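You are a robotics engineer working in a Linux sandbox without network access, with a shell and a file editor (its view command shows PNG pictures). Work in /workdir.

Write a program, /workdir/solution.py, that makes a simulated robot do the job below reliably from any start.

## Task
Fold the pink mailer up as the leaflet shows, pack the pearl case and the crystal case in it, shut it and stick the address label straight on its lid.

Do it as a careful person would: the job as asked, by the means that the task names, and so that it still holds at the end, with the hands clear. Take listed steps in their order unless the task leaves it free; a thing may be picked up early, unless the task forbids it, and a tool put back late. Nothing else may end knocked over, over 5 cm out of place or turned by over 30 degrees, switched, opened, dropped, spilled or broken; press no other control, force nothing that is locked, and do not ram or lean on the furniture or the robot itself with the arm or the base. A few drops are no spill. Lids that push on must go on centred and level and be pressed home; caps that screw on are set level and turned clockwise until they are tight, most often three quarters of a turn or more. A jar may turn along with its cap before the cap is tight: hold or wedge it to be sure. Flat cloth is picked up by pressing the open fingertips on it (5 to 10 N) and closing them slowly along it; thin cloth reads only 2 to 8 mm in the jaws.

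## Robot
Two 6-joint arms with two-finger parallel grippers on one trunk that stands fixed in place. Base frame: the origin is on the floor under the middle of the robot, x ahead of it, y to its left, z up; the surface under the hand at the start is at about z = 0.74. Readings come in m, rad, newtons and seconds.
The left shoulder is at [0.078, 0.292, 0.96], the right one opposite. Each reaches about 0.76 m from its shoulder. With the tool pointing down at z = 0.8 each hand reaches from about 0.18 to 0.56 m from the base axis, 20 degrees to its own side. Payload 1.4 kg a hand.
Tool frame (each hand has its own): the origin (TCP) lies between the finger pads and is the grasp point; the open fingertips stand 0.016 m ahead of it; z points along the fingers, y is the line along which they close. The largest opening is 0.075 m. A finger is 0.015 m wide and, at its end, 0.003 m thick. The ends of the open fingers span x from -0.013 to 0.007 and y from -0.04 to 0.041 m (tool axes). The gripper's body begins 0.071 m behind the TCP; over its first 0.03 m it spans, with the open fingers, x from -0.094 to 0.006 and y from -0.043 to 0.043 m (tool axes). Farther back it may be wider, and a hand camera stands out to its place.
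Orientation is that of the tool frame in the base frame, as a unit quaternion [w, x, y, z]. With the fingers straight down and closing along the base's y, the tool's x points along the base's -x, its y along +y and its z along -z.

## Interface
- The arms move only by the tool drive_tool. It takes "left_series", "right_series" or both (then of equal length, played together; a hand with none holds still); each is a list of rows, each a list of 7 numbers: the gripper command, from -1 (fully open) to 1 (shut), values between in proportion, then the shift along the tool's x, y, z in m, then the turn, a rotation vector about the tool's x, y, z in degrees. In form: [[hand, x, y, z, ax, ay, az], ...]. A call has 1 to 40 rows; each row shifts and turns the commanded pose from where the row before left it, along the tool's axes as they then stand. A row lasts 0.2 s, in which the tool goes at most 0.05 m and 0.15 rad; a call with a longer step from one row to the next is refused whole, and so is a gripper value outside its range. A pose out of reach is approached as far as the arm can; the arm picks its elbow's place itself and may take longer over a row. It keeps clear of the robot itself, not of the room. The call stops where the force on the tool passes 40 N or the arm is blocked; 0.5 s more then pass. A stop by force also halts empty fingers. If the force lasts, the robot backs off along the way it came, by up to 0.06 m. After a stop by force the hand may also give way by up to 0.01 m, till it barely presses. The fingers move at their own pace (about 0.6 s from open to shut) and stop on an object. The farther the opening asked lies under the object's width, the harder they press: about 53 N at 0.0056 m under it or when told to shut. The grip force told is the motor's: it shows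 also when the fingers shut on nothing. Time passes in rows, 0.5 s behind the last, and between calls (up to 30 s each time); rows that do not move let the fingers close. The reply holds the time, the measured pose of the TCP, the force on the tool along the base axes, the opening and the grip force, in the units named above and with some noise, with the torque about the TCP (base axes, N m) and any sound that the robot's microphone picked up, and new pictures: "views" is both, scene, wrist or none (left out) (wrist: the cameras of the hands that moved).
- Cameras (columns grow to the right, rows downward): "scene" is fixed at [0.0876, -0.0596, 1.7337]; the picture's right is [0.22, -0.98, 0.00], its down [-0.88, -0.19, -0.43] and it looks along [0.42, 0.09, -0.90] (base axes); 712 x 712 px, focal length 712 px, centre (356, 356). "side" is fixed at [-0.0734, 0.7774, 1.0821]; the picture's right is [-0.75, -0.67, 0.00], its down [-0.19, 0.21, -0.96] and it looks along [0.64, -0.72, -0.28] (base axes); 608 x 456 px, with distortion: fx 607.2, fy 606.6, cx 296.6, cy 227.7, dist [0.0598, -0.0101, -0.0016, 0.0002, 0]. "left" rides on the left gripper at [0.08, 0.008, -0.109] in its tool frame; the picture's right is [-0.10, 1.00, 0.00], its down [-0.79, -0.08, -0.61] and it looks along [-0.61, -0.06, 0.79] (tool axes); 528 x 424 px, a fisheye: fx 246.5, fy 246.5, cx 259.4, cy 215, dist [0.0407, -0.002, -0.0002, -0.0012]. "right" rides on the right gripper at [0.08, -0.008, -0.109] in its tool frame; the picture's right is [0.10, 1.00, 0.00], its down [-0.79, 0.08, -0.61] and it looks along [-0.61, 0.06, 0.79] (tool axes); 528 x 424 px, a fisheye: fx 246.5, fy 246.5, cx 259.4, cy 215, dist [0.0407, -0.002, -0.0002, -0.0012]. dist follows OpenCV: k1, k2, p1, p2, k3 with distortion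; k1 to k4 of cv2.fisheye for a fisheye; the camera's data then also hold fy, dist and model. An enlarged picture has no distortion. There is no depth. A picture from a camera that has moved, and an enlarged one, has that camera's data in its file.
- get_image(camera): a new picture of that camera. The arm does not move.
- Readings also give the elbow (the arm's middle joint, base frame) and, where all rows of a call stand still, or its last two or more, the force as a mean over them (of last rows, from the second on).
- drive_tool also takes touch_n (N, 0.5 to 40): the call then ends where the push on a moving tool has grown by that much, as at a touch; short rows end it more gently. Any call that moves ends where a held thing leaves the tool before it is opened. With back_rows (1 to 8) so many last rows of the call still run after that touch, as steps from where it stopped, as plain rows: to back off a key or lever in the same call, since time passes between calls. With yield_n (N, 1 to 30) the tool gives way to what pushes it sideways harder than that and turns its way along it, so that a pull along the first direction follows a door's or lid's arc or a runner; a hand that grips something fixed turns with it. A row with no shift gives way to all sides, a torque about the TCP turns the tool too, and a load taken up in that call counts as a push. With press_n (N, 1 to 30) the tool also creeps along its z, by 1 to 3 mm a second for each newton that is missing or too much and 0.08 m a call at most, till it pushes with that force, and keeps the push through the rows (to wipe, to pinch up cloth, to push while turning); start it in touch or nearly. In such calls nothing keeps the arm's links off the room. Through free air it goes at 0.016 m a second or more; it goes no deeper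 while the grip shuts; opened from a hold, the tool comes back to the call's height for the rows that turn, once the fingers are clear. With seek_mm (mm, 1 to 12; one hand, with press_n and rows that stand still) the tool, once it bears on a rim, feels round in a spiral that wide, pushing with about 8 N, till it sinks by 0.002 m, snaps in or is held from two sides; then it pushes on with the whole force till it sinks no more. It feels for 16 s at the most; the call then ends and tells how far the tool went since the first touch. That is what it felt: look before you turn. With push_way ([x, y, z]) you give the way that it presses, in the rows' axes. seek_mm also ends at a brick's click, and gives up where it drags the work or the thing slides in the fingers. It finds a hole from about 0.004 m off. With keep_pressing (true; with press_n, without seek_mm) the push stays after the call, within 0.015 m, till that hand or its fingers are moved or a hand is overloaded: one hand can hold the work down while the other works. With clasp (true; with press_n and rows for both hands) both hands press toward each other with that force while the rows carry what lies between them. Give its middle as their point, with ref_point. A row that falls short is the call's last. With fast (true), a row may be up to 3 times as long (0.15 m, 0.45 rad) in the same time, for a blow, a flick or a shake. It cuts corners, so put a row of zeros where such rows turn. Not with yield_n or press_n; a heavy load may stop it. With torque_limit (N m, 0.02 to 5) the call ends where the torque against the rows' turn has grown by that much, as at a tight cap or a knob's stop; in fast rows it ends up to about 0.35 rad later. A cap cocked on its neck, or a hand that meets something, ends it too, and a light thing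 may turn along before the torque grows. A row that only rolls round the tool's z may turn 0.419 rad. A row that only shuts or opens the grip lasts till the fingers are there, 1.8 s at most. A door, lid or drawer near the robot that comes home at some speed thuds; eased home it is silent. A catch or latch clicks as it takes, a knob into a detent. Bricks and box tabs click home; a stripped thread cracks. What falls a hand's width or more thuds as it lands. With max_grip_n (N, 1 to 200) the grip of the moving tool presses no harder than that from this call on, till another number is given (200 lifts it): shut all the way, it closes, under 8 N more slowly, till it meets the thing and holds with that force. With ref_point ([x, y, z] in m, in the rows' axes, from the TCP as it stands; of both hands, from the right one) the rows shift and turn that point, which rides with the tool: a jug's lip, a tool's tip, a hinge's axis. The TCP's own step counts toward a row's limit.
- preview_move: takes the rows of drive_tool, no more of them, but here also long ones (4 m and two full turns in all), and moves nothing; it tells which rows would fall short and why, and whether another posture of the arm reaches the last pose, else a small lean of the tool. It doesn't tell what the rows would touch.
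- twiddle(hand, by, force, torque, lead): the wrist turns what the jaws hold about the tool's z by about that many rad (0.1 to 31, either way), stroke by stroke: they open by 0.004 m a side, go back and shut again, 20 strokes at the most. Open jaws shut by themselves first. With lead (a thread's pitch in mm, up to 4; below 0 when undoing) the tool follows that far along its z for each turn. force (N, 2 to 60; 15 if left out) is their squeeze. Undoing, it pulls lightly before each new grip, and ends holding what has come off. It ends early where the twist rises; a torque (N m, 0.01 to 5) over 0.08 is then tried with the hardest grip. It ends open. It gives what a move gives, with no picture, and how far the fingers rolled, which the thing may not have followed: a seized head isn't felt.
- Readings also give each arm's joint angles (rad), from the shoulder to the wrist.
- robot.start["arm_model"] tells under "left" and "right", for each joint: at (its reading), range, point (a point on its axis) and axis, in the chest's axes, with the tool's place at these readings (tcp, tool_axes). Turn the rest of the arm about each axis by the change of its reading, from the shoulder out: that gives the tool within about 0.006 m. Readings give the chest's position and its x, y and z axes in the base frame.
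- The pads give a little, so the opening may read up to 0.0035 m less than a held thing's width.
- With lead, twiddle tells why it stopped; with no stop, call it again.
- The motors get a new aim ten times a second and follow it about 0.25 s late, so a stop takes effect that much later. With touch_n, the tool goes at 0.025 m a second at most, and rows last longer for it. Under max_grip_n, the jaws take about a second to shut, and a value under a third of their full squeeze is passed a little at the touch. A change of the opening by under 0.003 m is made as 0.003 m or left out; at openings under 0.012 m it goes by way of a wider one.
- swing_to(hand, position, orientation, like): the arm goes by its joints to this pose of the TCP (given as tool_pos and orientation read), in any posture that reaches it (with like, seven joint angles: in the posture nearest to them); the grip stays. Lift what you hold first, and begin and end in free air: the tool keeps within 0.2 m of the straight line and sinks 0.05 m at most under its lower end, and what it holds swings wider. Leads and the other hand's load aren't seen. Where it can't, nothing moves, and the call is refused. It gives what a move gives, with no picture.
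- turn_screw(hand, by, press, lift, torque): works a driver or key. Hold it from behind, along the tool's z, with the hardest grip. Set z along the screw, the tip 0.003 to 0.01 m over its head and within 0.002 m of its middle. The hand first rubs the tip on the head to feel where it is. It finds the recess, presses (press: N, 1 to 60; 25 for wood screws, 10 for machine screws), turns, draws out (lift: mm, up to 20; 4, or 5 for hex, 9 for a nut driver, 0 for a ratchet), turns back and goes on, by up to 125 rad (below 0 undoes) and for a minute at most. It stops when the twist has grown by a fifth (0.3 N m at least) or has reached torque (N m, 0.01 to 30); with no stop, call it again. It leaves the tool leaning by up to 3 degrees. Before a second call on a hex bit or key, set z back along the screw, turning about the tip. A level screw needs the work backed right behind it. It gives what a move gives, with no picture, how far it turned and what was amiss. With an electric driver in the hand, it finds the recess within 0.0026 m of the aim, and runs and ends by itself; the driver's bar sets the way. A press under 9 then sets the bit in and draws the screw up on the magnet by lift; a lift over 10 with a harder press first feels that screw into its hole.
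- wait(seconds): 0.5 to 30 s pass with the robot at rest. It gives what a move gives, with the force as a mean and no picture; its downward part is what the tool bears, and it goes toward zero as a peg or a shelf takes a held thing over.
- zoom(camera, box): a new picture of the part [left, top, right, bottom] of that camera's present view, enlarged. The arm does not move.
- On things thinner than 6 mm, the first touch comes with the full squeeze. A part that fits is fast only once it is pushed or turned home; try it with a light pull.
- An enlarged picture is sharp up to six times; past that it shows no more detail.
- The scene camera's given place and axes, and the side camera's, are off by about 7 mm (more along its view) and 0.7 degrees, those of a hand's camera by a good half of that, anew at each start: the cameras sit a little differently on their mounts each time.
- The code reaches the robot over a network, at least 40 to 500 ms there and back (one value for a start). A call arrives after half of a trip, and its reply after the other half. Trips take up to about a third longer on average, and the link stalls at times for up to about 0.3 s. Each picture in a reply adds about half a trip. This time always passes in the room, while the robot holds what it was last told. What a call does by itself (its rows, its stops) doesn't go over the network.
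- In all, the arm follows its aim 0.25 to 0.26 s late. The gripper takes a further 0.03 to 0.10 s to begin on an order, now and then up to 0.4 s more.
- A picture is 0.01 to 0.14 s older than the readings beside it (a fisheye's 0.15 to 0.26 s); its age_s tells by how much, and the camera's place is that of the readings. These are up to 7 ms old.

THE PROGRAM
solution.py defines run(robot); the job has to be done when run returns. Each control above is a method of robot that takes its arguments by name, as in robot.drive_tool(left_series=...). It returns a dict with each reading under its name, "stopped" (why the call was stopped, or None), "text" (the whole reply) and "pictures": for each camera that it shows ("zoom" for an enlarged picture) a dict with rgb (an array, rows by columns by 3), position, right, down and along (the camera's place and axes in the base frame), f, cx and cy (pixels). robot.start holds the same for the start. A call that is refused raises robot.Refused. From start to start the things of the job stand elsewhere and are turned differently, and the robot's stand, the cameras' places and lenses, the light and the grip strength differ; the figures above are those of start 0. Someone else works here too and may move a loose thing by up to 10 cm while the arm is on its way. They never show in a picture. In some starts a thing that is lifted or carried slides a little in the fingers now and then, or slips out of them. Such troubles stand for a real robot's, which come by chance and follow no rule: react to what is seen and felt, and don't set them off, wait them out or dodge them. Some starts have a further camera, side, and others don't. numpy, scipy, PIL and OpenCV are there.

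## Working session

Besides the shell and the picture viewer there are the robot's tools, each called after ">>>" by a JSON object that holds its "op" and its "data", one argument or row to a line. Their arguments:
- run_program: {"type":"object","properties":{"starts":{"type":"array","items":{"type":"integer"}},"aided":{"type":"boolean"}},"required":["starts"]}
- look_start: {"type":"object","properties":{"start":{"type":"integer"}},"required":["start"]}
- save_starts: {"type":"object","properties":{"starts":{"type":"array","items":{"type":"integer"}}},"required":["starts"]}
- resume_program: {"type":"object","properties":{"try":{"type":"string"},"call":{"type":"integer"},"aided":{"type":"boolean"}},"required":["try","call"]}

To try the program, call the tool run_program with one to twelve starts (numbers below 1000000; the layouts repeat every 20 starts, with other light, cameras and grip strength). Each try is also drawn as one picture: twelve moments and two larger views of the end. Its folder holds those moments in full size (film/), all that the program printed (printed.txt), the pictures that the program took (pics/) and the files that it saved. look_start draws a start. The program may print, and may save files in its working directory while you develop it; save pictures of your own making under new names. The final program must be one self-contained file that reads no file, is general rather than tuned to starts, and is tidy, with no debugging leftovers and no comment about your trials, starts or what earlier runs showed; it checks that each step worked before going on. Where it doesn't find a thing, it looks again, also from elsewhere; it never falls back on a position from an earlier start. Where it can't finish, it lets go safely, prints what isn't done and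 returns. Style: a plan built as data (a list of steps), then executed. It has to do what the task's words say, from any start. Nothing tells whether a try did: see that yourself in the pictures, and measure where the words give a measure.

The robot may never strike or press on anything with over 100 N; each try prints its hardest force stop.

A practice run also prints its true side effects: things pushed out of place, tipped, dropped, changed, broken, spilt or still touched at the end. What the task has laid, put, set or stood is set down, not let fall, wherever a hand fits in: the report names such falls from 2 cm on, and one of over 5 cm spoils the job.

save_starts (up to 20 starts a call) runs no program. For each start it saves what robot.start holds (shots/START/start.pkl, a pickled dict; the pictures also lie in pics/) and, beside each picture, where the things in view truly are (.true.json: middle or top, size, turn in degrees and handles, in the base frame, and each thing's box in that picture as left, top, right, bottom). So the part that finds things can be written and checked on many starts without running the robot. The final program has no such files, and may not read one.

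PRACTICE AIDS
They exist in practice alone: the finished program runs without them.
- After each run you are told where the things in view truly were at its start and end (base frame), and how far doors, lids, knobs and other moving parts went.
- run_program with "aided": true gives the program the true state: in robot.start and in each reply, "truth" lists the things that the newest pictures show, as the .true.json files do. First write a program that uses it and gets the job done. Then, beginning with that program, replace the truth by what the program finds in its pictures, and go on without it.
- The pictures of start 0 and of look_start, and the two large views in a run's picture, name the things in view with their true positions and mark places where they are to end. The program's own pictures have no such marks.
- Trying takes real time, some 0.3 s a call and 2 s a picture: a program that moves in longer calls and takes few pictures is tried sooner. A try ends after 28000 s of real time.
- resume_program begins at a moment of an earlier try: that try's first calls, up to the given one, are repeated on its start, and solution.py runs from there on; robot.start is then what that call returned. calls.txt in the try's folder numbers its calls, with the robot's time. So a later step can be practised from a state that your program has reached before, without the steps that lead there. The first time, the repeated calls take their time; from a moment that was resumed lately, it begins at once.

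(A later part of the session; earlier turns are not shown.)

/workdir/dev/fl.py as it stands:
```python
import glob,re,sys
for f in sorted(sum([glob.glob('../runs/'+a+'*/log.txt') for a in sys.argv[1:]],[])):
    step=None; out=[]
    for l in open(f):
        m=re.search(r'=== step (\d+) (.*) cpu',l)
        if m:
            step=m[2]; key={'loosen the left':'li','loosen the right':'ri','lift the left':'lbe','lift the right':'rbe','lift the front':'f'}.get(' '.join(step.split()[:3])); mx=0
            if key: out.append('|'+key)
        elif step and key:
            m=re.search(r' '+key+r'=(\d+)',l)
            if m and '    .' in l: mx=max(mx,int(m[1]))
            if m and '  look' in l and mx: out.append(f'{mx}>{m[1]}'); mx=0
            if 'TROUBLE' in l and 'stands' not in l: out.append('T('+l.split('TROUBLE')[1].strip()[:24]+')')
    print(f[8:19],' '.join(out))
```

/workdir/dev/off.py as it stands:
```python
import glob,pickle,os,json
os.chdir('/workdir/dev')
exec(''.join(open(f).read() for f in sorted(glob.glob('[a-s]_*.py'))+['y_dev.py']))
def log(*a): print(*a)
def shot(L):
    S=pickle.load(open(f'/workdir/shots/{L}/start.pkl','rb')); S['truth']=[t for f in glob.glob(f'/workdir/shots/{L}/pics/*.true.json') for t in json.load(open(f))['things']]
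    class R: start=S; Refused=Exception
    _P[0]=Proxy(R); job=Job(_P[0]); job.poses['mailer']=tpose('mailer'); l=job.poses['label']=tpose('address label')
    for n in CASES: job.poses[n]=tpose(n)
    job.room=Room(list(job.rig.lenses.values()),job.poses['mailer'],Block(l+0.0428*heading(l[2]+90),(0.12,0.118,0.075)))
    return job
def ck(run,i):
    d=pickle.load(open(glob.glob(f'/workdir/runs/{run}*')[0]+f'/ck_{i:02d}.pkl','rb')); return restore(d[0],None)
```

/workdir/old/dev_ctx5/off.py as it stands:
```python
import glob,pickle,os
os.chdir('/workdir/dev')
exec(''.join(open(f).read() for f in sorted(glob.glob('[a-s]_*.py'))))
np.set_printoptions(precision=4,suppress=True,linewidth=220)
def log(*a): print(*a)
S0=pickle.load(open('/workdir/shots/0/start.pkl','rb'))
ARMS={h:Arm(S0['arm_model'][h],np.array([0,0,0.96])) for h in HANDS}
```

```bash
cd /workdir/dev; cat m_moves.py
```

```text
# ---------------------------------------------------------------- moves, as data in a thing's own frame

Move = namedtuple('Move', 'verb hand aims options')
NONE = np.zeros(3)


def aim(point, axes, gap=0.0, finger=NONE, force=NONE, rows=1):
    """An aim given in mm. With `finger`, the point is for the fingertip on that side; `force` is what it pushes with."""
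    offset = axes[:, 1] * np.sign(axes[:, 1] @ finger) * gap / 2000
    return Aim(np.asarray(point) / 1000 - offset, axes, gap / 1000, push(force, offset), rows)


def pointing(body, tilt=0.0, lean=0.0):
    """A stance in the mailer's frame; its directions are counted from the mailer's y, toward its left."""
    return stance(body + 90, tilt, lean + 90)


def approach(hand, goal, by='mailer'):
    """Through free air, round whatever is in the way; from there the hand's camera checks where this thing is."""
    return Move('approach', hand, [goal], {'by': by})


def go(hand, *aims, **options):
    """Straight from aim to aim."""
    return Move('go', hand, aims, options)


def leave(hand, *aims, **options):
    """Like go; then the hand is free and returns to its lookout."""
    return Move('leave', hand, aims, options)


def spare(hand, *aims):
    """Aims that are not gone to, but for which there has to be room."""
    return Move('spare', hand, aims, {})


def held(hand, name, width):
    """The fingers should now have a thing of this width (mm) between them."""
    return Move('held', hand, (), {'name': name, 'width': width / 1000})


def sticky(hand):
    """From here on the label may stick to this hand's fingers."""
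    return Move('sticky', hand, (), {})


def bearing(hand):
    """The hand should now bear on something where it was aimed."""
    return Move('bearing', hand, (), {})


def keep(hand):
    """This hand's hold on the card is to outlast the step and any trouble."""
    return Move('keep', hand, (), {})


def expect(fact, otherwise):
    return Move('expect', None, (), {'fact': fact, 'otherwise': otherwise})


def hold(seconds=7):
    """A crease takes its set while it is held."""
    return Move('hold', None, (), {'seconds': seconds})


def look(**bent):
    """Find the mailer anew; the keywords tell which creases should have changed, and to what."""
    return Move('look', None, (), {'bent': {name.replace('_', ' '): angle for name, angle in bent.items()}})


def creased(bent):
    """Wherever the moves end from here on, the creases will spring back to about these angles."""
    return Move('creased', None, (), {'bent': bent})


def crease(name, along):
    """A point of a flat flap's crease, the way the flap runs from there, and its length."""
    _, start, way, outline = PANELS[name]
    out = np.array([*way, 0.0])
    point = np.array([*start, 1.6]) + np.abs(np.cross(out, UP)) * along
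    return point, out, ((np.array(outline) - start) @ way).max()


def if_small(deviation, most):
    """A felt deviation, or none if it is too large to be one, as when the moves are only rehearsed."""
    return deviation * (abs(deviation) < most)


def rest_angle(held):
    """Where a crease springs back to after it was held at this angle."""
    return 0.65 * (held - 12)


# ---------------------------------------------------------------- folding the tray

def flip(job, hand, name, along, body, most):
    """Lift a flat flap: one fingertip bears on the card inside the crease, the other on the flap's edge, and the hand rolls."""
    hinge, out, length = crease(name, along)
    press, squeezed = 13, 0.03

    def axes(angle):
        return turn(np.cross(out, UP), angle) @ pointing(body)

    def heel(height, force=0, rows=1):
        return aim(hinge + out * (length + 2.5) + (height - 1.6) * UP, axes(-2), length + 9.5, out, rows=rows)._replace(push=push(-force * UP))

    def toe(angle, force, opened=0, height=0, rows=1):
        span = inset * np.cos(np.radians(angle)) + np.sqrt(length ** 2 - (inset * np.sin(np.radians(angle))) ** 2) - angle / 30
        one = aim(spot + height * UP, axes(angle), span + opened, -out, -force * UP, rows)
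        return one if opened else one._replace(gap=squeezed)

    inset, spot = 7, hinge - 7 * out
    yield spare(hand, toe(most + 2, 0, 1))
    yield approach(hand, heel(60))
    yield go(hand, heel(4), rest=2, settle=True)
    yield go(hand, heel(0, rows=2), heel(0, press), rest=1)
    yield go(hand, Aim(gap=squeezed), *[toe(a, press, rows=2) for a in (-2, -1.5, -1, -0.5)], rest=2, max_grip_n=6)
    inset += if_small(1000 * job.rig.gap(hand) - length - inset, 18)
    spot = hinge + out * (if_small((1000 * job.fingertip(hand) - hinge) @ out - (length - inset) / 2, 9) - inset)
    yield go(hand, *[toe(a, press) for a in (0, 1, *np.linspace(2, most, most // 3))], rest=1)
    yield hold(5)
    yield go(hand, toe(most / 2, 0.6 * press), swing=0.08)
    yield leave(hand, toe(most / 2, 0, 10, 3, 3), toe(most / 2, 0, 10, 60), max_grip_n=200)


def sweep(job, hand, name, along, body, lean, gap, last, pin_at, pin_axes, force):
    """Get under a lifted flap and lay it over while the other hand pins the base: with the shut fingers, or with one finger's pad."""
    hinge, out, length = crease(name, along)
    axes, steep, thick = turn(np.cross(out, UP), -lean) @ pointing(body), (90 if gap else 101) - lean, 0.8 if gap else 2.5
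    first, rest, helper = np.clip(job.angles[name], 6, 90), rest_angle(last), OTHER[hand]

    def way(angle):
        return out * np.cos(np.radians(angle)) + UP * np.sin(np.radians(angle))

    def at(angle, off=0, force=0, height=0, rows=1):
        edge, face = hinge - PIVOT * UP + length * way(angle), max(angle, steep)
        depth = np.interp(angle, [35, 70], [min(length * way(first)[2] - gap / 25, 12), 12])
        return aim(edge - depth * way(face) - (thick + off) * way(face + 90) + height * UP, axes, gap, out, force * way(face + 90), rows)

    def pin(height, force=0, rows=1):
        return aim((*pin_at, height), pin_axes, force=-force * UP, rows=rows)

    yield approach(hand, at(first, 6, 0, 50))
    yield approach(helper, pin(85))
    yield go(helper, pin(6), pin(1.6, rows=2), pin(1.6, 14), rest=1)
    yield go(hand, at(first, 6), rest=1)
    yield go(hand, at(first, 0, force, rows=3), *[at(a, 0, force) for a in (*np.arange(first + 5, last, 5), last)], rest=2)
    yield hold()
    yield go(hand, *[at(a, 2) for a in np.linspace(last, rest - 5, 7)], at(rest - 5, 8), at(rest - 5, 10, 0, 55), rest=1)
    yield leave(helper, pin(1.6), pin(90))
    yield leave(hand)


def front_grip(hand, gap, height=0, force=0, rows=1):
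    """An aim on the raised front wall, near this hand's end of it."""
    side = SIDE[hand]
    point = on_panel('front', (side * 42, -76.6 - height, PIVOT), {'front': 90})
    return aim(point, pointing(side * 90, 32, -side * 90), gap, force=-force * UP, rows=rows)


def take_front(hand):
    yield approach(hand, front_grip(hand, 32, 55))
    yield go(hand, front_grip(hand, 32), rest=1)
    yield go(hand, front_grip(hand, 0), rest=2, max_grip_n=30)
    yield go(hand, front_grip(hand, 0, force=4))


def steady_front(job):
    """Have the left hand hold the front wall, for the lid's weight tips the blank while the back wall is half up."""
    if job.kept != 'left':
        yield from take_front('left')
        yield keep('left')
        yield look()


def release_front(hand):
    yield leave(hand, Aim(push=FREE), Aim(gap=0.024, rows=3), front_grip(hand, 24, 70))


def round_corner(hand, corner, inward, angle, off=0, force=0, rise=0, rows=1):
    """An aim that leads a flap round its upright crease at `corner` with one finger, the other one behind its wall."""
    side, c, s = SIDE[hand], np.cos(np.radians(angle)), np.sin(np.radians(angle))
    normal = -side * s * X + c * inward
    point = corner + side * (30 * c + 6) * X + (30 * s - 4 * np.clip(3 * c, 0, 1)) * inward + rise * UP - (1 + off) * normal
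    gap = min(60, (point - corner) @ inward + 1.3 + np.interp(angle, [90, 135], [14, 0])) if angle > 60 else 45
    return aim(point, pointing(side * 90, 38, -side * 90), gap, inward, force * normal, rows)


def fold_front_ear(job, hand):
    def at(*how, **more):
        return round_corner(hand, np.array([SIDE[hand] * 89.4, -54, 23]), Y, *how, **more)

    yield from take_front(OTHER[hand])
    yield approach(hand, at(0, 18, rise=55))
    yield go(hand, at(0, 18), rest=1)
    yield go(hand, *[at(a, 0, np.interp(a, [0, 110, 135], [0.4, 1, 0])) for a in range(0, 136, 9)], rest=1)
    yield go(hand, at(150, rows=2), at(163, rows=2)._replace(gap=0.012), rest=2)
    yield hold()
    yield go(hand, *[at(a, 1, rows=2) for a in (150, 130, 110, 95)], at(92, 6), at(92, 6, rise=50), rest=1)
    yield from release_front(OTHER[hand])
    yield leave(hand)


def ear_grip(wall, lean, gap, force=0, height=0, out=0, rows=1):
    """An aim on the right back ear, by which the right hand turns the back wall; `out` swings the ear outward."""
    point = on_panel('right back ear', (110.4, 78, PIVOT), {'back': wall, 'right back ear': 90 - out})
    return aim(point + height * UP, turn(UP, out) @ pointing(0, lean, 180), gap, force=-force * UP, rows=rows)


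def turn_back(first, last):
    yield approach('right', ear_grip(first, -8, 26, height=50))
    yield go('right', ear_grip(first, -8, 26), rest=1, settle=True)
    yield go('right', ear_grip(first, -8, 0), rest=3, max_grip_n=200)
    yield go('right', *[ear_grip(a, a - first - 8, 0, 3) for a in np.linspace(first, last, 13)], rest=2)


def lift_back(job):
    """The first part of the back wall's way, which is more than the wrist can turn at once."""
    first = job.angles['back']
    yield from steady_front(job)
    yield from turn_back(first, 66)
    yield hold()
    yield go('right', *[ear_grip(a, a - first - 8, 0, 1) for a in np.linspace(66, 35, 5)], rest=1)
    yield leave('right', ear_grip(35, 27 - first, 20, rows=3), ear_grip(35, 27 - first, 20, height=60))


def roll_side(job, hand, steadying=lambda firmly: ()):
    """Raise a side wall, roll its inner wall over the ears and press the tabs home; `steadying` gives the other hand's moves."""
    side, slid = SIDE[hand], 0

    def rolling(x, z, tilt, gap):
        return aim((side * x + slid, 12, z), turn(Y, side * tilt) @ pointing(0, 40, 180), gap, -side * X)

    def pressing(spin, lean, tilt, gap, x, y, z, force=0):
        return aim((side * x + slid, y, z), turn(Y, side * tilt) @ pointing(side * spin, lean, 180), gap, side * X + Y, -force * UP)

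    def roll(*stations, rest=1, **options):
        return go(hand, *[rolling(*s) for s in stations], step=0.007, swing=0.07, rest=rest, **options)

    def press(*stations, rest=1):
        return go(hand, *[pressing(*s) for s in stations], step=0.005, swing=0.06, rest=rest)

    climb = [(0, 41, 0, 14, 92.8, 12, 42), (20, 41, 3, 20, 95, 15, 46), (40, 38, 8, 30, 96, 21, 51), (55, 33, 14, 40, 94.5, 27, 55),
             (70, 29, 22, 48, 93, 32, 57), (79, 28, 30, 50, 92.5, 35, 58.5, 0.5)]
    if job.angles[f'{hand} outer'] < 20:
        yield approach(hand, rolling(212, 70, 45, 0))
        yield roll((210, 7, 45, 0))
        yield roll((196, 8, 45, 0), (192, 22, 45, 0), (185, 38, 45, 0), (168, 62, 45, 20), (154, 75, 45, 40), (138, 86, 45, 58),
                   (104, 98, 45, 72), (70, 97, 45, 66))
        yield roll((58, 79, 45, 57))
    else:       # a wall that has sprung back is stood up by the outer finger alone
        yield approach(hand, rolling(140, 125, 50, 72))
        yield roll((118, 78, 50, 72), (50, 78, 50, 72))
    yield creased({f'{hand} outer': 51, f'{hand} top': 36, f'{hand} inner': 72})
    yield roll((58, 62, 45, 55))        # closing in on the inner wall's crease spares the top's, which must not give way first
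    yield roll((62, 48, 38, 43))
    yield roll((64, 38, 28, 34))
    yield roll((70, 30, 14, 24))
    for farther in (0, 2, -1.5):
        yield roll((78, 24, 4, 18), (81, 14, 0, 16))
        yield roll((86, 14, 0, 6), rest=4, max_grip_n=20)
        yield hold()
        slid += if_small(1000 * job.fingertip(hand)[0] - side * (88 - farther) - slid, 11)
        yield roll((82, 16, 0, 14))
        yield press(*climb[:3])
        yield press(*climb[3:])
        # the far fingertip bears on the wall's top, the near one swings the tabs out over their slots
        yield press((84, 28, 30, 50, 87.5, 37, 59.5, 1), (84, 28, 30, 50, 87.5, 37, 59.5, 4))
        yield press((80, 27, 14, 54, 88.5, 39, 59, 4), (78, 27, 3, 58, 89, 39, 59, 4), rest=2)
        yield press((80, 27, -4, 58, 89, 39, 59, 4), (84, 27, -7, 58, 89, 39, 59, 4), rest=2)
        for force in (10, 15, 18):
            yield press((84, 27, -7, 58, 89, 39, 58, force), rest=2)
            if not latched(job, hand):
                yield from steadying(False)
            if latched(job, hand):
                yield press((84, 27, -7, 58, 89, 39, 59, 2), (77, 27, -4, 58, 88, 39, 58))
                return (yield leave(hand, pressing(74, 27, 0, 58, 85, 36, 100), step=0.005))
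        yield press((84, 27, -7, 58, 89, 39, 59, 4), (80, 27, 14, 54, 88.5, 39, 59, 4))
        yield from steadying(True)
        yield press((79, 28, 30, 50, 99, 35, 58.5), *climb[-2::-1])
        yield bearing(hand)
    yield leave(hand, rolling(70, 50, 10, 44), rolling(70, 105, 10, 44), step=0.01)
    yield expect(latched(job, hand), f'the {hand} wall has not clicked home')


def latched(job, hand):
    """Whether a side wall's two tabs have been heard to click home."""
    return job.rig.clicks >= 2 + 2 * HANDS.index(hand)


def lock_left(job):
    """Stand the back wall up and keep it there till the left side wall has caught its ear."""
    def steadying(firmly):      # held firmly, the back wall leans in, which keeps the tabs from going home
        yield go('right', ear_grip(91 if firmly else 85, lean, 0, 6 if firmly else 2, out=27), rest=2)

    if job.kept == 'right':
        lean = np.degrees(np.arccos(-job.busy['right'].axes[2, 2]))
    else:
        first = np.clip(job.angles['back'], 25, 83)
        lean = 83 - first
        yield from steady_front(job)
        yield from turn_back(first, 91)
        yield go('right', ear_grip(91, lean, 0, 6))
        yield keep('right')
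        yield from release_front('left')
    yield go('right', ear_grip(91, lean, 0, 6, out=14), ear_grip(91, lean, 0, 6, out=27), rest=1)
    yield look(back=91, right_back_ear=63)
    if not latched(job, 'left'):
        yield from roll_side(job, 'left', steadying)
    yield go('right', *[ear_grip(91, lean, 0, 3, out=a) for a in (18, 9, 0, -8)], rest=1)
    last = ear_grip(91, lean, 16, out=-8, rows=3)
    yield leave('right', last, Aim(last.tip - 0.02 * last.axes[:, 2] + 0.065 * UP))


def lock_right(job):
    def pin(height, force=0, rows=1):
        return aim((-74.7, 0, 58.1 + height), turn(Y, -62) @ pointing(-90), 40, force=-force * UP, rows=rows)

    def ears(x, height):
        return aim((x, 0, height), pointing(90, 38, -90), 44)

    yield approach('left', pin(35))
    yield go('left', pin(4), pin(-2, rows=2), pin(0, 10), rest=1)
    yield bearing('left')
    if job.angles['right outer'] < 20:      # an ear that stands out would stop the wall
        yield approach('right', ears(116, 70))
        yield go('right', ears(116, 22), ears(100, 22), ears(86, 22), rest=2)
        yield leave('right', ears(108, 22), ears(116, 70))
    yield from roll_side(job, 'right')
    yield leave('left', pin(0), pin(80))


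# ---------------------------------------------------------------- folding the lid and shutting it

def fold_wing(job, hand, tight=23):
    side, helper = SIDE[hand], OTHER[hand]
    axes = pointing(-side * 90, 38, side * 90)

    def lid(gap, back, rows=1):
        return aim(np.array([-side * 45, 53.4, 128]) - back * axes[:, 2], axes, gap, rows=rows)

    def at(*how, **more):
        return round_corner(hand, np.array([side * 82.4, 53.4, 122]), -Y, *how, **more)

    yield approach(helper, lid(36, 105))
    yield go(helper, lid(36, 0), rest=1, settle=True)
    yield go(helper, lid(0, 0), rest=2, max_grip_n=30)
    yield approach(hand, at(0, 10, rise=50))
    yield go(hand, at(0, 10), rest=1)
    yield go(hand, *[at(a, 0, np.interp(a, [0, 110, 135], [0.3, 1.5, 0])) for a in range(0, 136, 9)], rest=1)
    yield go(hand, aim((side * 40, 54.2, 122), at(0).axes, tight, Y, rows=4), rest=2)
    yield hold()
    yield leave(hand, *[at(a, 1, rows=2) for a in (135, 120, 105, 92, 82)], at(78, 6), at(78, 6, rise=45))
    yield leave(helper, lid(30, 0, 3), lid(30, 105))


def on_ridge(height, force=0, rows=1):
    """An aim for the left hand's upper fingertip on the locked left wall, where it pins the tray."""
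    return aim((-88.5 - 0.7 * max(height - 5, 0), 0, 57 + height), turn(Y, -35) @ pointing(0), 12, X, -force * UP, rows)


def pin_ridge():
    yield approach('left', on_ridge(43))
    yield go('left', on_ridge(5), rest=1, settle=True)
    yield go('left', on_ridge(-3.5, rows=3), on_ridge(-2, 5, 2), on_ridge(0, 18), rest=1)
    yield bearing('left')


def unpin_ridge():
    yield leave('left', on_ridge(0), on_ridge(63))


def fold_tuck(job):
    """Pinch the tuck flap down to its crease and turn it while the lid leans back."""
    def at(lid, tuck, gap, along=9, aside=0, rows=1):
        point = on_panel('tuck', (25 + aside, 207.3 + along, PIVOT), {'back': 89.4, 'lid': lid, 'tuck': tuck})
        return aim(point, turn(X, lid + tuck) @ pointing(90, 20, -90), gap, rows=rows)

    lid, tuck = job.angles['lid'], job.angles['tuck']
    yield from pin_ridge()
    yield approach('right', at(lid, tuck, 36, 20, 95))
    yield go('right', at(lid, tuck, 36, 20), at(lid, tuck, 36), rest=1, settle=True)
    yield go('right', at(lid, tuck, 0), rest=2, max_grip_n=40)
    yield go('right', *[at(*stage) for stage in np.linspace((lid, tuck, 0, 9), (-30, 106, 0, 5), 18)], rest=1)
    yield hold()
    yield leave('right', *[at(*stage) for stage in np.linspace((-30, 106, 0, 5), (-9, 58, 0, 5), 6)],
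                at(-9, 58, 24, 5, rows=3), at(-9, 58, 24, 40, 20), at(-9, 58, 24, 45, 100))
    yield from unpin_ridge()


def shut(job):
    """Bring the lid down with the far fingertip while the near one curls the tuck flap in behind the front wall."""
    def on(panel, along, lid, tuck=0):
        return on_panel(panel, (25, PANELS[panel][1][1] + along, 0), {'back': 91, 'lid': lid, 'tuck': tuck})

    def spanning(lid, along, near, force=NONE, rows=1):
        far = on('lid', along, lid)
        span = far - near
        load = 110 * np.radians(0.5 * lid + 10) * (lid > 0) / along * turn(X, lid) @ -Y
        axes = turn(X, np.degrees(np.arctan2(span[2], span[1]))) @ pointing(90, 10, -90)
        return aim((far + near) / 2 + UP, axes, min(np.linalg.norm(span), 75), rows=rows)._replace(
            push=push(load, span / 2000) + push(force, -span / 2000))

    def both(lid, tuck, along, out):
        return spanning(lid, along, on('tuck', out, lid, tuck), 87 * np.radians(max(tuck - 62, 0)) / out * turn(X, lid + tuck) @ -Y)

    def one(lid, along, lean=0, gap=75, rows=1):
        return spanning(lid, along, on('lid', along, lid) - gap * (turn(X, lean) @ Y), rows=rows)

    def slowly(*aims, step=0.004):
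        return go('right', *aims, step=step, rest=2)

    begin, end = one(np.clip(job.angles['lid'], -15, 0) - 21, 88), one(90, 80)
    yield from pin_ridge()
    yield approach('right', begin._replace(tip=begin.tip + (0.11, 0, 0.035)))
    yield slowly(begin._replace(tip=begin.tip + 0.035 * UP), begin, step=0.03)
    yield slowly(*[one(a, np.interp(a, [-15, 45], [80, 72]), np.interp(a, [0, 45], [0, -18])) for a in range(-15, 46, 5)], step=0.01)
    yield slowly(one(45, 72, -18, 54, 3), both(45, 62, 70, 35), step=0.006)
    yield slowly(*[both(*stage) for stage in np.linspace((45, 62, 70, 35), (47, 120, 67, 33), 11)[1:]], step=0.006)
    yield slowly(both(60, 117, 67, 31))
    yield slowly(both(66, 115, 67, 30))
    yield slowly(both(75, 112, 67, 28))
    yield slowly(one(76, 68, 25, 36), one(76, 68, 8, 36))
    yield slowly(one(77, 70, 5, 50), one(78, 76, 3, 72))
    yield slowly(one(85, 80), end)
    for force in (3, 6):
        yield slowly(end._replace(push=push(-force * UP, 0.0375 * Y)))
    yield leave('right', end._replace(push=FREE), Aim(end.tip + 0.07 * UP), step=0.01)
    yield from unpin_ridge()
```

>>> {"op": "run_program", "data": {
  "starts": [63,62,66],
  "aided": true
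}}

```text
start 63: the program ran to its end; ended at 665 s after 335 calls; force stops 1, the hardest at 40 N; side effects: none; picture: runs/116_start63/film.png
truly, at the start (base frame, m): pink mailer middle [0.367, 0.02, 0.741], turned 134.0 degrees; pearl case middle [0.463, 0.297, 0.748], turned 81.0 degrees; pink mailer inside top [0.364, 0.017, 0.742], turned 134.0 degrees; crystal case middle [0.331, 0.356, 0.748], turned 149.0 degrees; address label middle [0.522, -0.228, 0.815], turned -98.0 degrees; pink mailer right front ear middle [0.345, 0.154, 0.741], turned to -0.0 degrees (shut 90.0, open 0.0); pink mailer right inner wall middle [0.242, 0.148, 0.741], turned to 0.0 degrees (shut 90.0, open 0.0); pink mailer right wall top middle [0.263, 0.127, 0.741], turned to 0.0 degrees (shut 90.0, open 0.0); pink mailer right outer wall middle [0.284, 0.105, 0.741], turned to -0.0 degrees (shut 90.0, open 0.0); pink mailer front wall middle [0.424, 0.075, 0.741], turned to 0.0 degrees (shut 90.0, open 0.0); pink mailer right back ear middle [0.233, 0.046, 0.741], turned to 0.0 degrees (shut 90.0, open 0.0); pink mailer back wall middle [0.31, -0.036, 0.741], turned to -0.0 degrees (shut 90.0, open 0.0); pink mailer left lid wing middle [0.324, -0.164, 0.741], turned to 0.0 degrees (shut 90.0, open 0.0); pink mailer right lid wing middle [0.182, -0.018, 0.741], turned to 0.0 degrees (shut 90.0, open 0.0); pink mailer tuck flap middle [0.2, -0.142, 0.741], turned to -0.0 degrees (shut 90.0, open 0.0); pink mailer left front ear middle [0.501, -0.006, 0.741], turned to -0.0 degrees (shut 90.0, open 0.0)
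truly, at the end (base frame, m): pink mailer middle [0.331, 0.006, 0.741], turned -96.0 degrees; pearl case middle [0.463, 0.297, 0.748], turned 81.0 degrees; pink mailer inside top [0.335, 0.006, 0.743], turned -96.0 degrees; crystal case middle [0.331, 0.356, 0.748], turned 149.0 degrees; address label middle [0.522, -0.228, 0.815], turned -98.0 degrees; pink mailer left inner wall middle [0.348, 0.182, 0.753], turned to 25.4 degrees (shut 90.0, open 0.0); pink mailer right inner wall middle [0.314, -0.169, 0.754], turned to 26.6 degrees (shut 90.0, open 0.0); pink mailer left wall top middle [0.346, 0.155, 0.741], turned to 0.3 degrees (shut 90.0, open 0.0); pink mailer right back ear middle [0.4, -0.089, 0.764], turned to 92.6 degrees (shut 90.0, open 0.0); label feeder middle [0.564, -0.234, 0.777], turned -98.0 degrees; pink mailer right wall top middle [0.317, -0.142, 0.742], turned to 0.2 degrees (shut 90.0, open 0.0); pink mailer left front ear middle [0.265, 0.125, 0.749], turned to 0.1 degrees (shut 90.0, open 0.0); pink mailer left outer wall middle [0.343, 0.125, 0.741], turned to 0.1 degrees (shut 90.0, open 0.0); pink mailer right outer wall middle [0.32, -0.113, 0.741], turned to 0.3 degrees (shut 90.0, open 0.0); pink mailer right lid wing middle [0.479, -0.111, 0.741], turned to 0.3 degrees (shut 90.0, open 0.0); pink mailer left back ear middle [0.418, 0.088, 0.764], turned to 89.5 degrees (shut 90.0, open 0.0)
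truly, parts that move: pink mailer right front ear turns from 90 (shut) to 0 (open) degrees: -0 at the start, -0 to 0.4 on the way, 0.3 at the end; pink mailer right inner wall turns from 90 (shut) to 0 (open) degrees: 0 at the start, 0 to 58.4 on the way, 26.6 at the end; pink mailer right wall top turns from 90 (shut) to 0 (open) degrees: 0 at the start, -2.3 to 1.6 on the way, 0.2 at the end; pink mailer right outer wall turns from 90 (shut) to 0 (open) degrees: -0 at the start, -0.2 to 0.3 on the way, 0.3 at the end; pink mailer front wall turns from 90 (shut) to 0 (open) degrees: 0 at the start, 0 to 38.8 on the way, 16.3 at the end; pink mailer right back ear turns from 90 (shut) to 0 (open) degrees: 0 at the start, 0 to 156.2 on the way, 92.6 at the end; pink mailer back wall turns from 90 (shut) to 0 (open) degrees: -0 at the start, -0.1 to 0.2 on the way, -0.1 at the end; pink mailer left lid wing turns from 90 (shut) to 0 (open) degrees: 0 at the start, 0 to 0.7 on the way, 0 at the end

start 62: the program ran to its end; ended at 570 s after 293 calls; force stops 0; side effects: none; picture: runs/116_start62/film.png
truly, at the start (base frame, m): pink mailer middle [0.278, -0.149, 0.741], turned -158.0 degrees; pearl case middle [0.35, 0.066, 0.748], turned -157.0 degrees; pink mailer inside top [0.279, -0.153, 0.742], turned -158.0 degrees; crystal case middle [0.565, 0.102, 0.748], turned -16.0 degrees; address label middle [0.141, -0.522, 0.815], turned -166.0 degrees; pink mailer lid middle [0.337, -0.295, 0.741], turned to -0.0 degrees (shut 90.0, open 0.0); pink mailer tuck flap middle [0.366, -0.364, 0.741], turned to -0.0 degrees (shut 90.0, open 0.0); pink mailer back wall middle [0.308, -0.223, 0.741], turned to -0.0 degrees (shut 90.0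, open 0.0); pink mailer right lid wing middle [0.243, -0.335, 0.741], turned to 0.0 degrees (shut 90.0, open 0.0); pink mailer left lid wing middle [0.432, -0.257, 0.741], turned to 0.0 degrees (shut 90.0, open 0.0); pink mailer right back ear middle [0.204, -0.263, 0.741], turned to 0.0 degrees (shut 90.0, open 0.0); pink mailer left back ear middle [0.411, -0.179, 0.741], turned to 0.0 degrees (shut 90.0, open 0.0); pink mailer right outer wall middle [0.167, -0.194, 0.741], turned to -0.0 degrees (shut 90.0, open 0.0); pink mailer left outer wall middle [0.388, -0.104, 0.741], turned to -0.0 degrees (shut 90.0, open 0.0); pink mailer right wall top middle [0.139, -0.205, 0.741], turned to 0.0 degrees (shut 90.0, open 0.0); pink mailer left wall top middle [0.416, -0.092, 0.741], turned to 0.0 degrees (shut 90.0, open 0.0)
truly, at the end (base frame, m): pink mailer middle [0.315, -0.076, 0.741], turned -84.0 degrees; pearl case middle [0.498, 0.223, 0.748], turned -140.0 degrees; pink mailer inside top [0.319, -0.076, 0.743], turned -84.0 degrees; crystal case middle [0.565, 0.102, 0.748], turned -16.0 degrees; address label middle [0.141, -0.522, 0.815], turned -166.0 degrees; pink mailer left inner wall middle [0.298, 0.1, 0.752], turned to 20.2 degrees (shut 90.0, open 0.0); pink mailer right inner wall middle [0.333, -0.255, 0.742], turned to 0.1 degrees (shut 90.0, open 0.0); pink mailer left wall top middle [0.3, 0.073, 0.742], turned to 1.7 degrees (shut 90.0, open 0.0); pink mailer right wall top middle [0.33, -0.225, 0.742], turned to -0.1 degrees (shut 90.0, open 0.0); pink mailer left outer wall middle [0.303, 0.043, 0.741], turned to 0.1 degrees (shut 90.0, open 0.0); pink mailer left back ear middle [0.384, 0.019, 0.764], turned to 92.9 degrees (shut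 90.0, open 0.0); pink mailer right back ear middle [0.401, -0.156, 0.764], turned to 94.5 degrees (shut 90.0, open 0.0); pink mailer right outer wall middle [0.327, -0.195, 0.741], turned to 0.2 degrees (shut 90.0, open 0.0); pink mailer left front ear middle [0.228, 0.027, 0.749], turned to 0.2 degrees (shut 90.0, open 0.0); leaflet middle [0.64, -0.322, 0.873], turned -130.0 degrees; pink mailer right lid wing middle [0.483, -0.163, 0.741], turned to 0.3 degrees (shut 90.0, open 0.0)
truly, parts that move: pink mailer lid turns from 90 (shut) to 0 (open) degrees: -0 at the start, -0 to 0.2 on the way, 0.1 at the end; pink mailer tuck flap turns from 90 (shut) to 0 (open) degrees: -0 at the start, -0 to 0.2 on the way, 0.2 at the end; pink mailer back wall turns from 90 (shut) to 0 (open) degrees: -0 at the start, -0.2 to 0.3 on the way, -0.2 at the end; pink mailer right lid wing turns from 90 (shut) to 0 (open) degrees: 0 at the start, 0 to 0.3 on the way, 0.3 at the end; pink mailer left lid wing turns from 90 (shut) to 0 (open) degrees: 0 at the start, 0 to 0.4 on the way, 0.3 at the end; pink mailer right back ear turns from 90 (shut) to 0 (open) degrees: 0 at the start, 0 to 159.5 on the way, 94.5 at the end; pink mailer left back ear turns from 90 (shut) to 0 (open) degrees: 0 at the start, 0 to 157 on the way, 92.9 at the end; pink mailer right outer wall turns from 90 (shut) to 0 (open) degrees: -0 at the start, -0 to 0.2 on the way, 0.2 at the end

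start 66: the program ran to its end; ended at 511 s after 271 calls; force stops 1, the hardest at 40 N; side effects: none; picture: runs/116_start66/film.png
truly, at the start (base frame, m): pink mailer middle [0.317, -0.095, 0.741], turned -2.0 degrees; pearl case middle [0.557, 0.241, 0.748], turned -165.0 degrees; pink mailer inside top [0.317, -0.091, 0.742], turned -2.0 degrees; crystal case middle [0.273, 0.255, 0.748], turned -124.0 degrees; address label middle [0.536, -0.3, 0.815], turned -114.0 degrees; pink mailer front wall middle [0.315, -0.174, 0.741], turned to 0.0 degrees (shut 90.0, open 0.0); pink mailer right front ear middle [0.427, -0.176, 0.741], turned to -0.0 degrees (shut 90.0, open 0.0); pink mailer right outer wall middle [0.437, -0.099, 0.741], turned to -0.0 degrees (shut 90.0, open 0.0); pink mailer tuck flap middle [0.324, 0.137, 0.741], turned to -0.0 degrees (shut 90.0, open 0.0); pink mailer right wall top middle [0.467, -0.1, 0.741], turned to 0.0 degrees (shut 90.0, open 0.0); pink mailer lid middle [0.322, 0.062, 0.741], turned to -0.0 degrees (shut 90.0, open 0.0); pink mailer left front ear middle [0.203, -0.17, 0.741], turned to -0.0 degrees (shut 90.0, open 0.0); pink mailer right inner wall middle [0.496, -0.1, 0.741], turned to 0.0 degrees (shut 90.0, open 0.0); pink mailer back wall middle [0.319, -0.016, 0.741], turned to -0.0 degrees (shut 90.0, open 0.0); pink mailer left lid wing middle [0.219, 0.066, 0.741], turned to 0.0 degrees (shut 90.0, open 0.0); pink mailer right back ear middle [0.431, -0.02, 0.741], turned to 0.0 degrees (shut 90.0, open 0.0)
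truly, at the end (base frame, m): pink mailer middle [0.337, 0.008, 0.741], turned -89.0 degrees; pearl case middle [0.557, 0.241, 0.748], turned -165.0 degrees; pink mailer inside top [0.341, 0.008, 0.743], turned -89.0 degrees; crystal case middle [0.273, 0.255, 0.748], turned -124.0 degrees; address label middle [0.536, -0.3, 0.815], turned -114.0 degrees; pink mailer left inner wall middle [0.335, 0.185, 0.751], turned to 19.5 degrees (shut 90.0, open 0.0); pink mailer right inner wall middle [0.34, -0.171, 0.748], turned to 13.1 degrees (shut 90.0, open 0.0); pink mailer left wall top middle [0.335, 0.157, 0.742], turned to 0.5 degrees (shut 90.0, open 0.0); pink mailer right wall top middle [0.34, -0.142, 0.742], turned to 0.5 degrees (shut 90.0, open 0.0); pink mailer left outer wall middle [0.335, 0.127, 0.741], turned to 0.3 degrees (shut 90.0, open 0.0); pink mailer left front ear middle [0.259, 0.118, 0.751], turned to 0.3 degrees (shut 90.0, open 0.0); pink mailer right back ear middle [0.417, -0.079, 0.764], turned to 94.0 degrees (shut 90.0, open 0.0); pink mailer right outer wall middle [0.339, -0.112, 0.741], turned to 0.3 degrees (shut 90.0, open 0.0); label feeder middle [0.576, -0.317, 0.777], turned -114.0 degrees; pink mailer left back ear middle [0.414, 0.097, 0.764], turned to 93.0 degrees (shut 90.0, open 0.0); pink mailer right lid wing middle [0.498, -0.092, 0.741], turned to 0.4 degrees (shut 90.0, open 0.0)
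truly, parts that move: pink mailer front wall turns from 90 (shut) to 0 (open) degrees: 0 at the start, 0 to 41.7 on the way, 21.3 at the end; pink mailer right front ear turns from 90 (shut) to 0 (open) degrees: -0 at the start, -0 to 0.7 on the way, 0.5 at the end; pink mailer right outer wall turns from 90 (shut) to 0 (open) degrees: -0 at the start, -0.1 to 0.3 on the way, 0.3 at the end; pink mailer tuck flap turns from 90 (shut) to 0 (open) degrees: -0 at the start, -0 to 0.2 on the way, 0.2 at the end; pink mailer right wall top turns from 90 (shut) to 0 (open) degrees: 0 at the start, -1 to 0.9 on the way, 0.5 at the end; pink mailer lid turns from 90 (shut) to 0 (open) degrees: -0 at the start, -0 to 0.2 on the way, 0 at the end; pink mailer left front ear turns from 90 (shut) to 0 (open) degrees: -0 at the start, -0 to 0.4 on the way, 0.3 at the end; pink mailer right inner wall turns from 90 (shut) to 0 (open) degrees: 0 at the start, 0 to 13.1 on the way, 13.1 at the end
```

```bash
cd /workdir/dev; for s in 63 62 66; do python3 fl.py 116_start$s; done; ./sm 116_start63 116_start62 116_start66; cat vl.py looks.py
```

```text
116_start63 |li T(a hand was stopped: stop) 6>5 52>25 |ri 12>9 57>26 |lbe 35>8 |rbe 37>18 |f 6>5 39>15
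116_start62 |li 46>18 |ri |lbe 35>11 |rbe 36>9 |f 4>5 6>5 41>17
116_start66 |li T(a hand was stopped: stop) 46>17 |ri 13>13 |lbe 35>15 |rbe 9>9 |f 6>6 42>21
116_start63 #2 d d ![86:row 20 (left hand): force on tool passed its limit at 40 N (] T[86:a hand was stopped: stopped in row 20 (left hand): force on ] T[112:left inner 5] #3 d d L[155:d-34,11,-14 q0.91] d T[181:right inner 9] ddd #8 T[316:front 5] {END OK} [335 calls]
116_start62 #2 Sp d dd #5 d ![163:"left hand out of reach, approached as far as arm can: row 1] T[163:a pose lies out of left arm's reach] d ![170:"left hand out of reach, approached as far as arm can: row 1] T[170:a pose lies out of left arm's reach] d #8 T[253:front 5] T[274:front 5] {END OK} [293 calls]
116_start66 #2 d ![75:row 26 (right hand): force on tool passed its limit at 40 N ] T[75:a hand was stopped: stopped in row 26 (right hand): force on] L[85:d0,45,-43 q0.87] d ddd #8 d T[252:front 6] {END OK} [271 calls]
"""vl.py RUN CALL [RUN CALL ..]: draw the look that ends at/after this call (fit as found)"""
exec(open('/workdir/dev/off.py').read()); exec(open('/workdir/dev/looks.py').read())
a=sys.argv[1:]; ims=[]
for run,call in zip(a[::2],a[1::2]):
    r=[r for r in load(run) if r['kind']=='look' and max(m['call'] for m in r['views'])>=int(call)-1][0]
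    vs=views_of(r); bent=r['bent']
    p,A,q=find_card(vs,r['pose'],r['angles'],bent)
    print(run,[v.name for v in vs],p,round(q,2),fa(A),'| truth',fa(r['tangles']))
    ims+=draw(vs,card_edges(vs,np.r_[p,[A[n] for n in CREASES]]))
tile(ims,4,470)
def load(run):
    d=glob.glob(f'/workdir/runs/{run}*')[0]; f=open(d+'/looks.pkl','rb'); out=[]
    while True:
        try: r=pickle.load(f)
        except EOFError: return out
        r['dir']=d; out.append(r)
def views_of(r):
    vs=[]
    for m in r['views']:
        v=make(View,m); v.doubt=0.002 if v.model=='fisheye' else 0.0005; v.rgb=cv2.imread(picfile(r['dir'],m['call']))[...,::-1].copy(); vs.append(v)
    return vs
def tile(ims,cols,size=None,name='m'):
    if size: ims=[cv2.resize(i,None,fx=size/i.shape[1],fy=size/i.shape[1],interpolation=cv2.INTER_AREA) for i in ims]
    W=max(i.shape[1] for i in ims); rows=[]
    for k in range(0,len(ims),cols):
        r=ims[k:k+cols]; R=np.zeros((max(i.shape[0] for i in r),W*cols,3),np.uint8)
        for j,i in enumerate(r): R[:i.shape[0],j*W:j*W+i.shape[1]]=i
        rows.append(R)
    cv2.imwrite(f'/workdir/view/{name}.png',np.vstack(rows)[...,::-1])
_PF={}
def picfile(d,call):
    if d not in _PF:
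        calls=[int(l.split()[0]) for l in open(d+'/calls.txt') if l.split()[-1] in('get_image','zoom')]
        fs=sorted((f for f in glob.glob(d+'/pics/*.png') if not os.path.basename(f).startswith('000')),key=lambda f:int(os.path.basename(f).split('_')[0]))
        _PF[d]=dict(zip(calls[::-1],fs[::-1]))
    return _PF[d][call]
def draw(vs,edges,kind=OF_CARD):
    ims=[]
    for v,e in zip(vs,edges):
        im=v.rgb.copy()
        if len(e.part):
            p=v.project(e.points); m,_=steps_across(v,e,np.linspace(-1,1,3)*0.0008*v.scale(e.points),kind)
            for q,g in zip(p,m.max(1)): cv2.circle(im,tuple(((q-0.5)*4).astype(int).tolist()),4,(0,255,0) if g>1.2 else (0,0,255),-1,cv2.LINE_AA,2)
        ims.append(im)
    return ims
```

```bash
cd /workdir/dev; cat fl.py; cat x_lock.py | head -60; W=200 ./seg 116_start62 236 292 | cut -c1-220 | head -90
```

```text
import glob,re,sys
for f in sorted(sum([glob.glob('../runs/'+a+'*/log.txt') for a in sys.argv[1:]],[])):
    step=None; out=[]
    for l in open(f):
        m=re.search(r'=== step (\d+) (.*) cpu',l)
        if m:
            step=m[2]; key={'loosen the left':'li','loosen the right':'ri','lift the left':'lbe','lift the right':'rbe','lift the front':'f'}.get(' '.join(step.split()[:3])); mx=0
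            if key: out.append('|'+key)
        elif step and key:
            m=re.search(r' '+key+r'=(\d+)',l)
            if m and '    .' in l: mx=max(mx,int(m[1]))
            if m and '  look' in l and mx: out.append(f'{mx}>{m[1]}'); mx=0
            if 'TROUBLE' in l and 'stands' not in l: out.append('T('+l.split('TROUBLE')[1].strip()[:24]+')')
    print(f[8:19],' '.join(out))

_both=both
def both(job,tag=''):
    A=tang(0); s='left' if STEP[0]==13 else 'right'
    if STEP[0] not in (13,14) or A.get(s+' outer',0)<80: return _both(job,tag)
    o,a=placed(job.poses['mailer']); m=_P[0].T['mailer']; f=lambda v,n=0:','.join(f'{x:.{n}f}' for x in v)
    p,R=job.rig.where(s)
    log('   .',f"{f(a.T@(p-o)*1000,1)} e {f(a.T@(p-job.rig.aim[s].tip)*1000,1)} r {f(np.degrees(a.T@rotvec(R@job.rig.aim[s].axes.T)),1)} F {f(a.T@job.rig.force(s))} g{job.rig.gap(s)*1000:.1f}/{job.rig.reading[s+'_grasp_force']:.0f} box {f(a.T@(np.array(m['centre'])-o)*1000,1)} {wrap(m['yaw']-job.poses['mailer'][2]):.1f}",
        f"o {A[s+' outer']:.1f} t {A[s+' top']:.1f} i {A[s+' inner']:.1f} sum {A[s+' top']+A[s+' inner']:.1f} ears {A[s+' front ear']:.1f} {A[s+' back ear']:.1f} f {A['front']:.1f} b {A['back']:.1f}")
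[236] look 319,-75,-85 d-0,-0,0 e-2,1,0.2 q0.93 rbe=96
[236] === step 8 lift the front wall cpu 59
[238] gL 0.9,-1.5,0.0 q0.92
[242] . l L -70,-77,6 e -0,-0,1 F 0.7,0.1,-0.9 g64  | box 1,1,1 -0 t0 
[243] . l L -71,-78,-1 e -1,-1,-2 F 3.1,0.4,20.4 g64  | box 1,1,1 -0 t0 
[244] . l L -72,-78,-1 e -2,-2,-2 F 2.7,-2.4,21.2 g58  | box 1,-1,1 -0 t0 
[245] . l L -70,-66,9 e -0,6,-8 F 2.4,2.7,11.4 g28  | box 2,-2,1 1 t0 f=4
[247] . l L -71,-70,6 e -1,6,-4 F 2.1,2.1,11.7 g29  | box 2,-3,1 1 t0 
[248] . l L -71,-81,71 e -1,-1,-1 F 0.2,-0.9,-1.2 g68  | box 2,-3,1 1 t0 
[253] look 316,-75,-85 d-3,-0,0 e-1,2,-0.6 q0.93 f=5
[253] TROUBLE the front stands at 5 degrees
[257] look 316,-75,-85 d0,0,-0 e-1,2,-0.6 q0.93 f=5
[259] gL 0.9,-1.5,0.0 q0.91
[263] . l L -70,-77,5 e -0,0,-0 F 1.1,-0.6,-0.7 g64  | box 2,1,1 1 t0 
[264] . l L -70,-79,-1 e -0,-2,-2 F 2.0,1.5,18.1 g64  | box 2,1,1 1 t0 
[265] . l L -72,-78,-0 e -2,-2,-2 F 1.4,-1.7,19.8 g56  | box 2,-0,1 1 t0 f=6
[266] . l L -70,-68,9 e -0,4,-8 F -0.2,1.4,12.0 g30  | box 2,-0,1 1 t0 f=4
[268] . l L -71,-72,7 e -1,5,-3 F 2.0,2.4,7.1 g31  | box 1,-1,1 1 t0 
[269] . l L -71,-82,72 e -1,-1,0 F 1.6,1.4,0.1 g66  | box 2,1,1 1 t0 
[274] look 316,-75,-85 d-0,-0,-0 e-1,2,-0.7 q0.93 f=5
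[274] TROUBLE the front stands at 5 degrees
[278] look 316,-75,-85 d-0,-0,-0 e-1,2,-0.7 q0.93 f=5
[280] gL 0.7,-1.5,0.0 q0.91
[282] . l L -70,-77,5 e 0,-0,-0 F -0.5,-0.3,1.0 g64  | box 2,1,1 1 t0 
[283] . l L -70,-79,-1 e 0,-2,-3 F 2.5,1.5,21.8 g64  | box 2,1,1 1 t0 
[284] . l L -72,-80,-1 e -2,-5,-2 F 2.8,-2.6,24.0 g53  | box 1,-1,1 1 t0 f=6
[285] . l L -70,-76,16 e -0,-1,-1 F 3.3,3.2,19.7 g50  | box 1,-1,1 1 t0 f=41
[287] . l L -70,-81,10 e 0,-2,0 F 1.7,1.1,14.3 g50  | box 0,-1,1 1 t0 f=24
[288] . l L -69,-85,71 e 1,-1,-0 F -1.0,0.4,0.1 g63  | box 0,-1,1 1 t0 f=17
```

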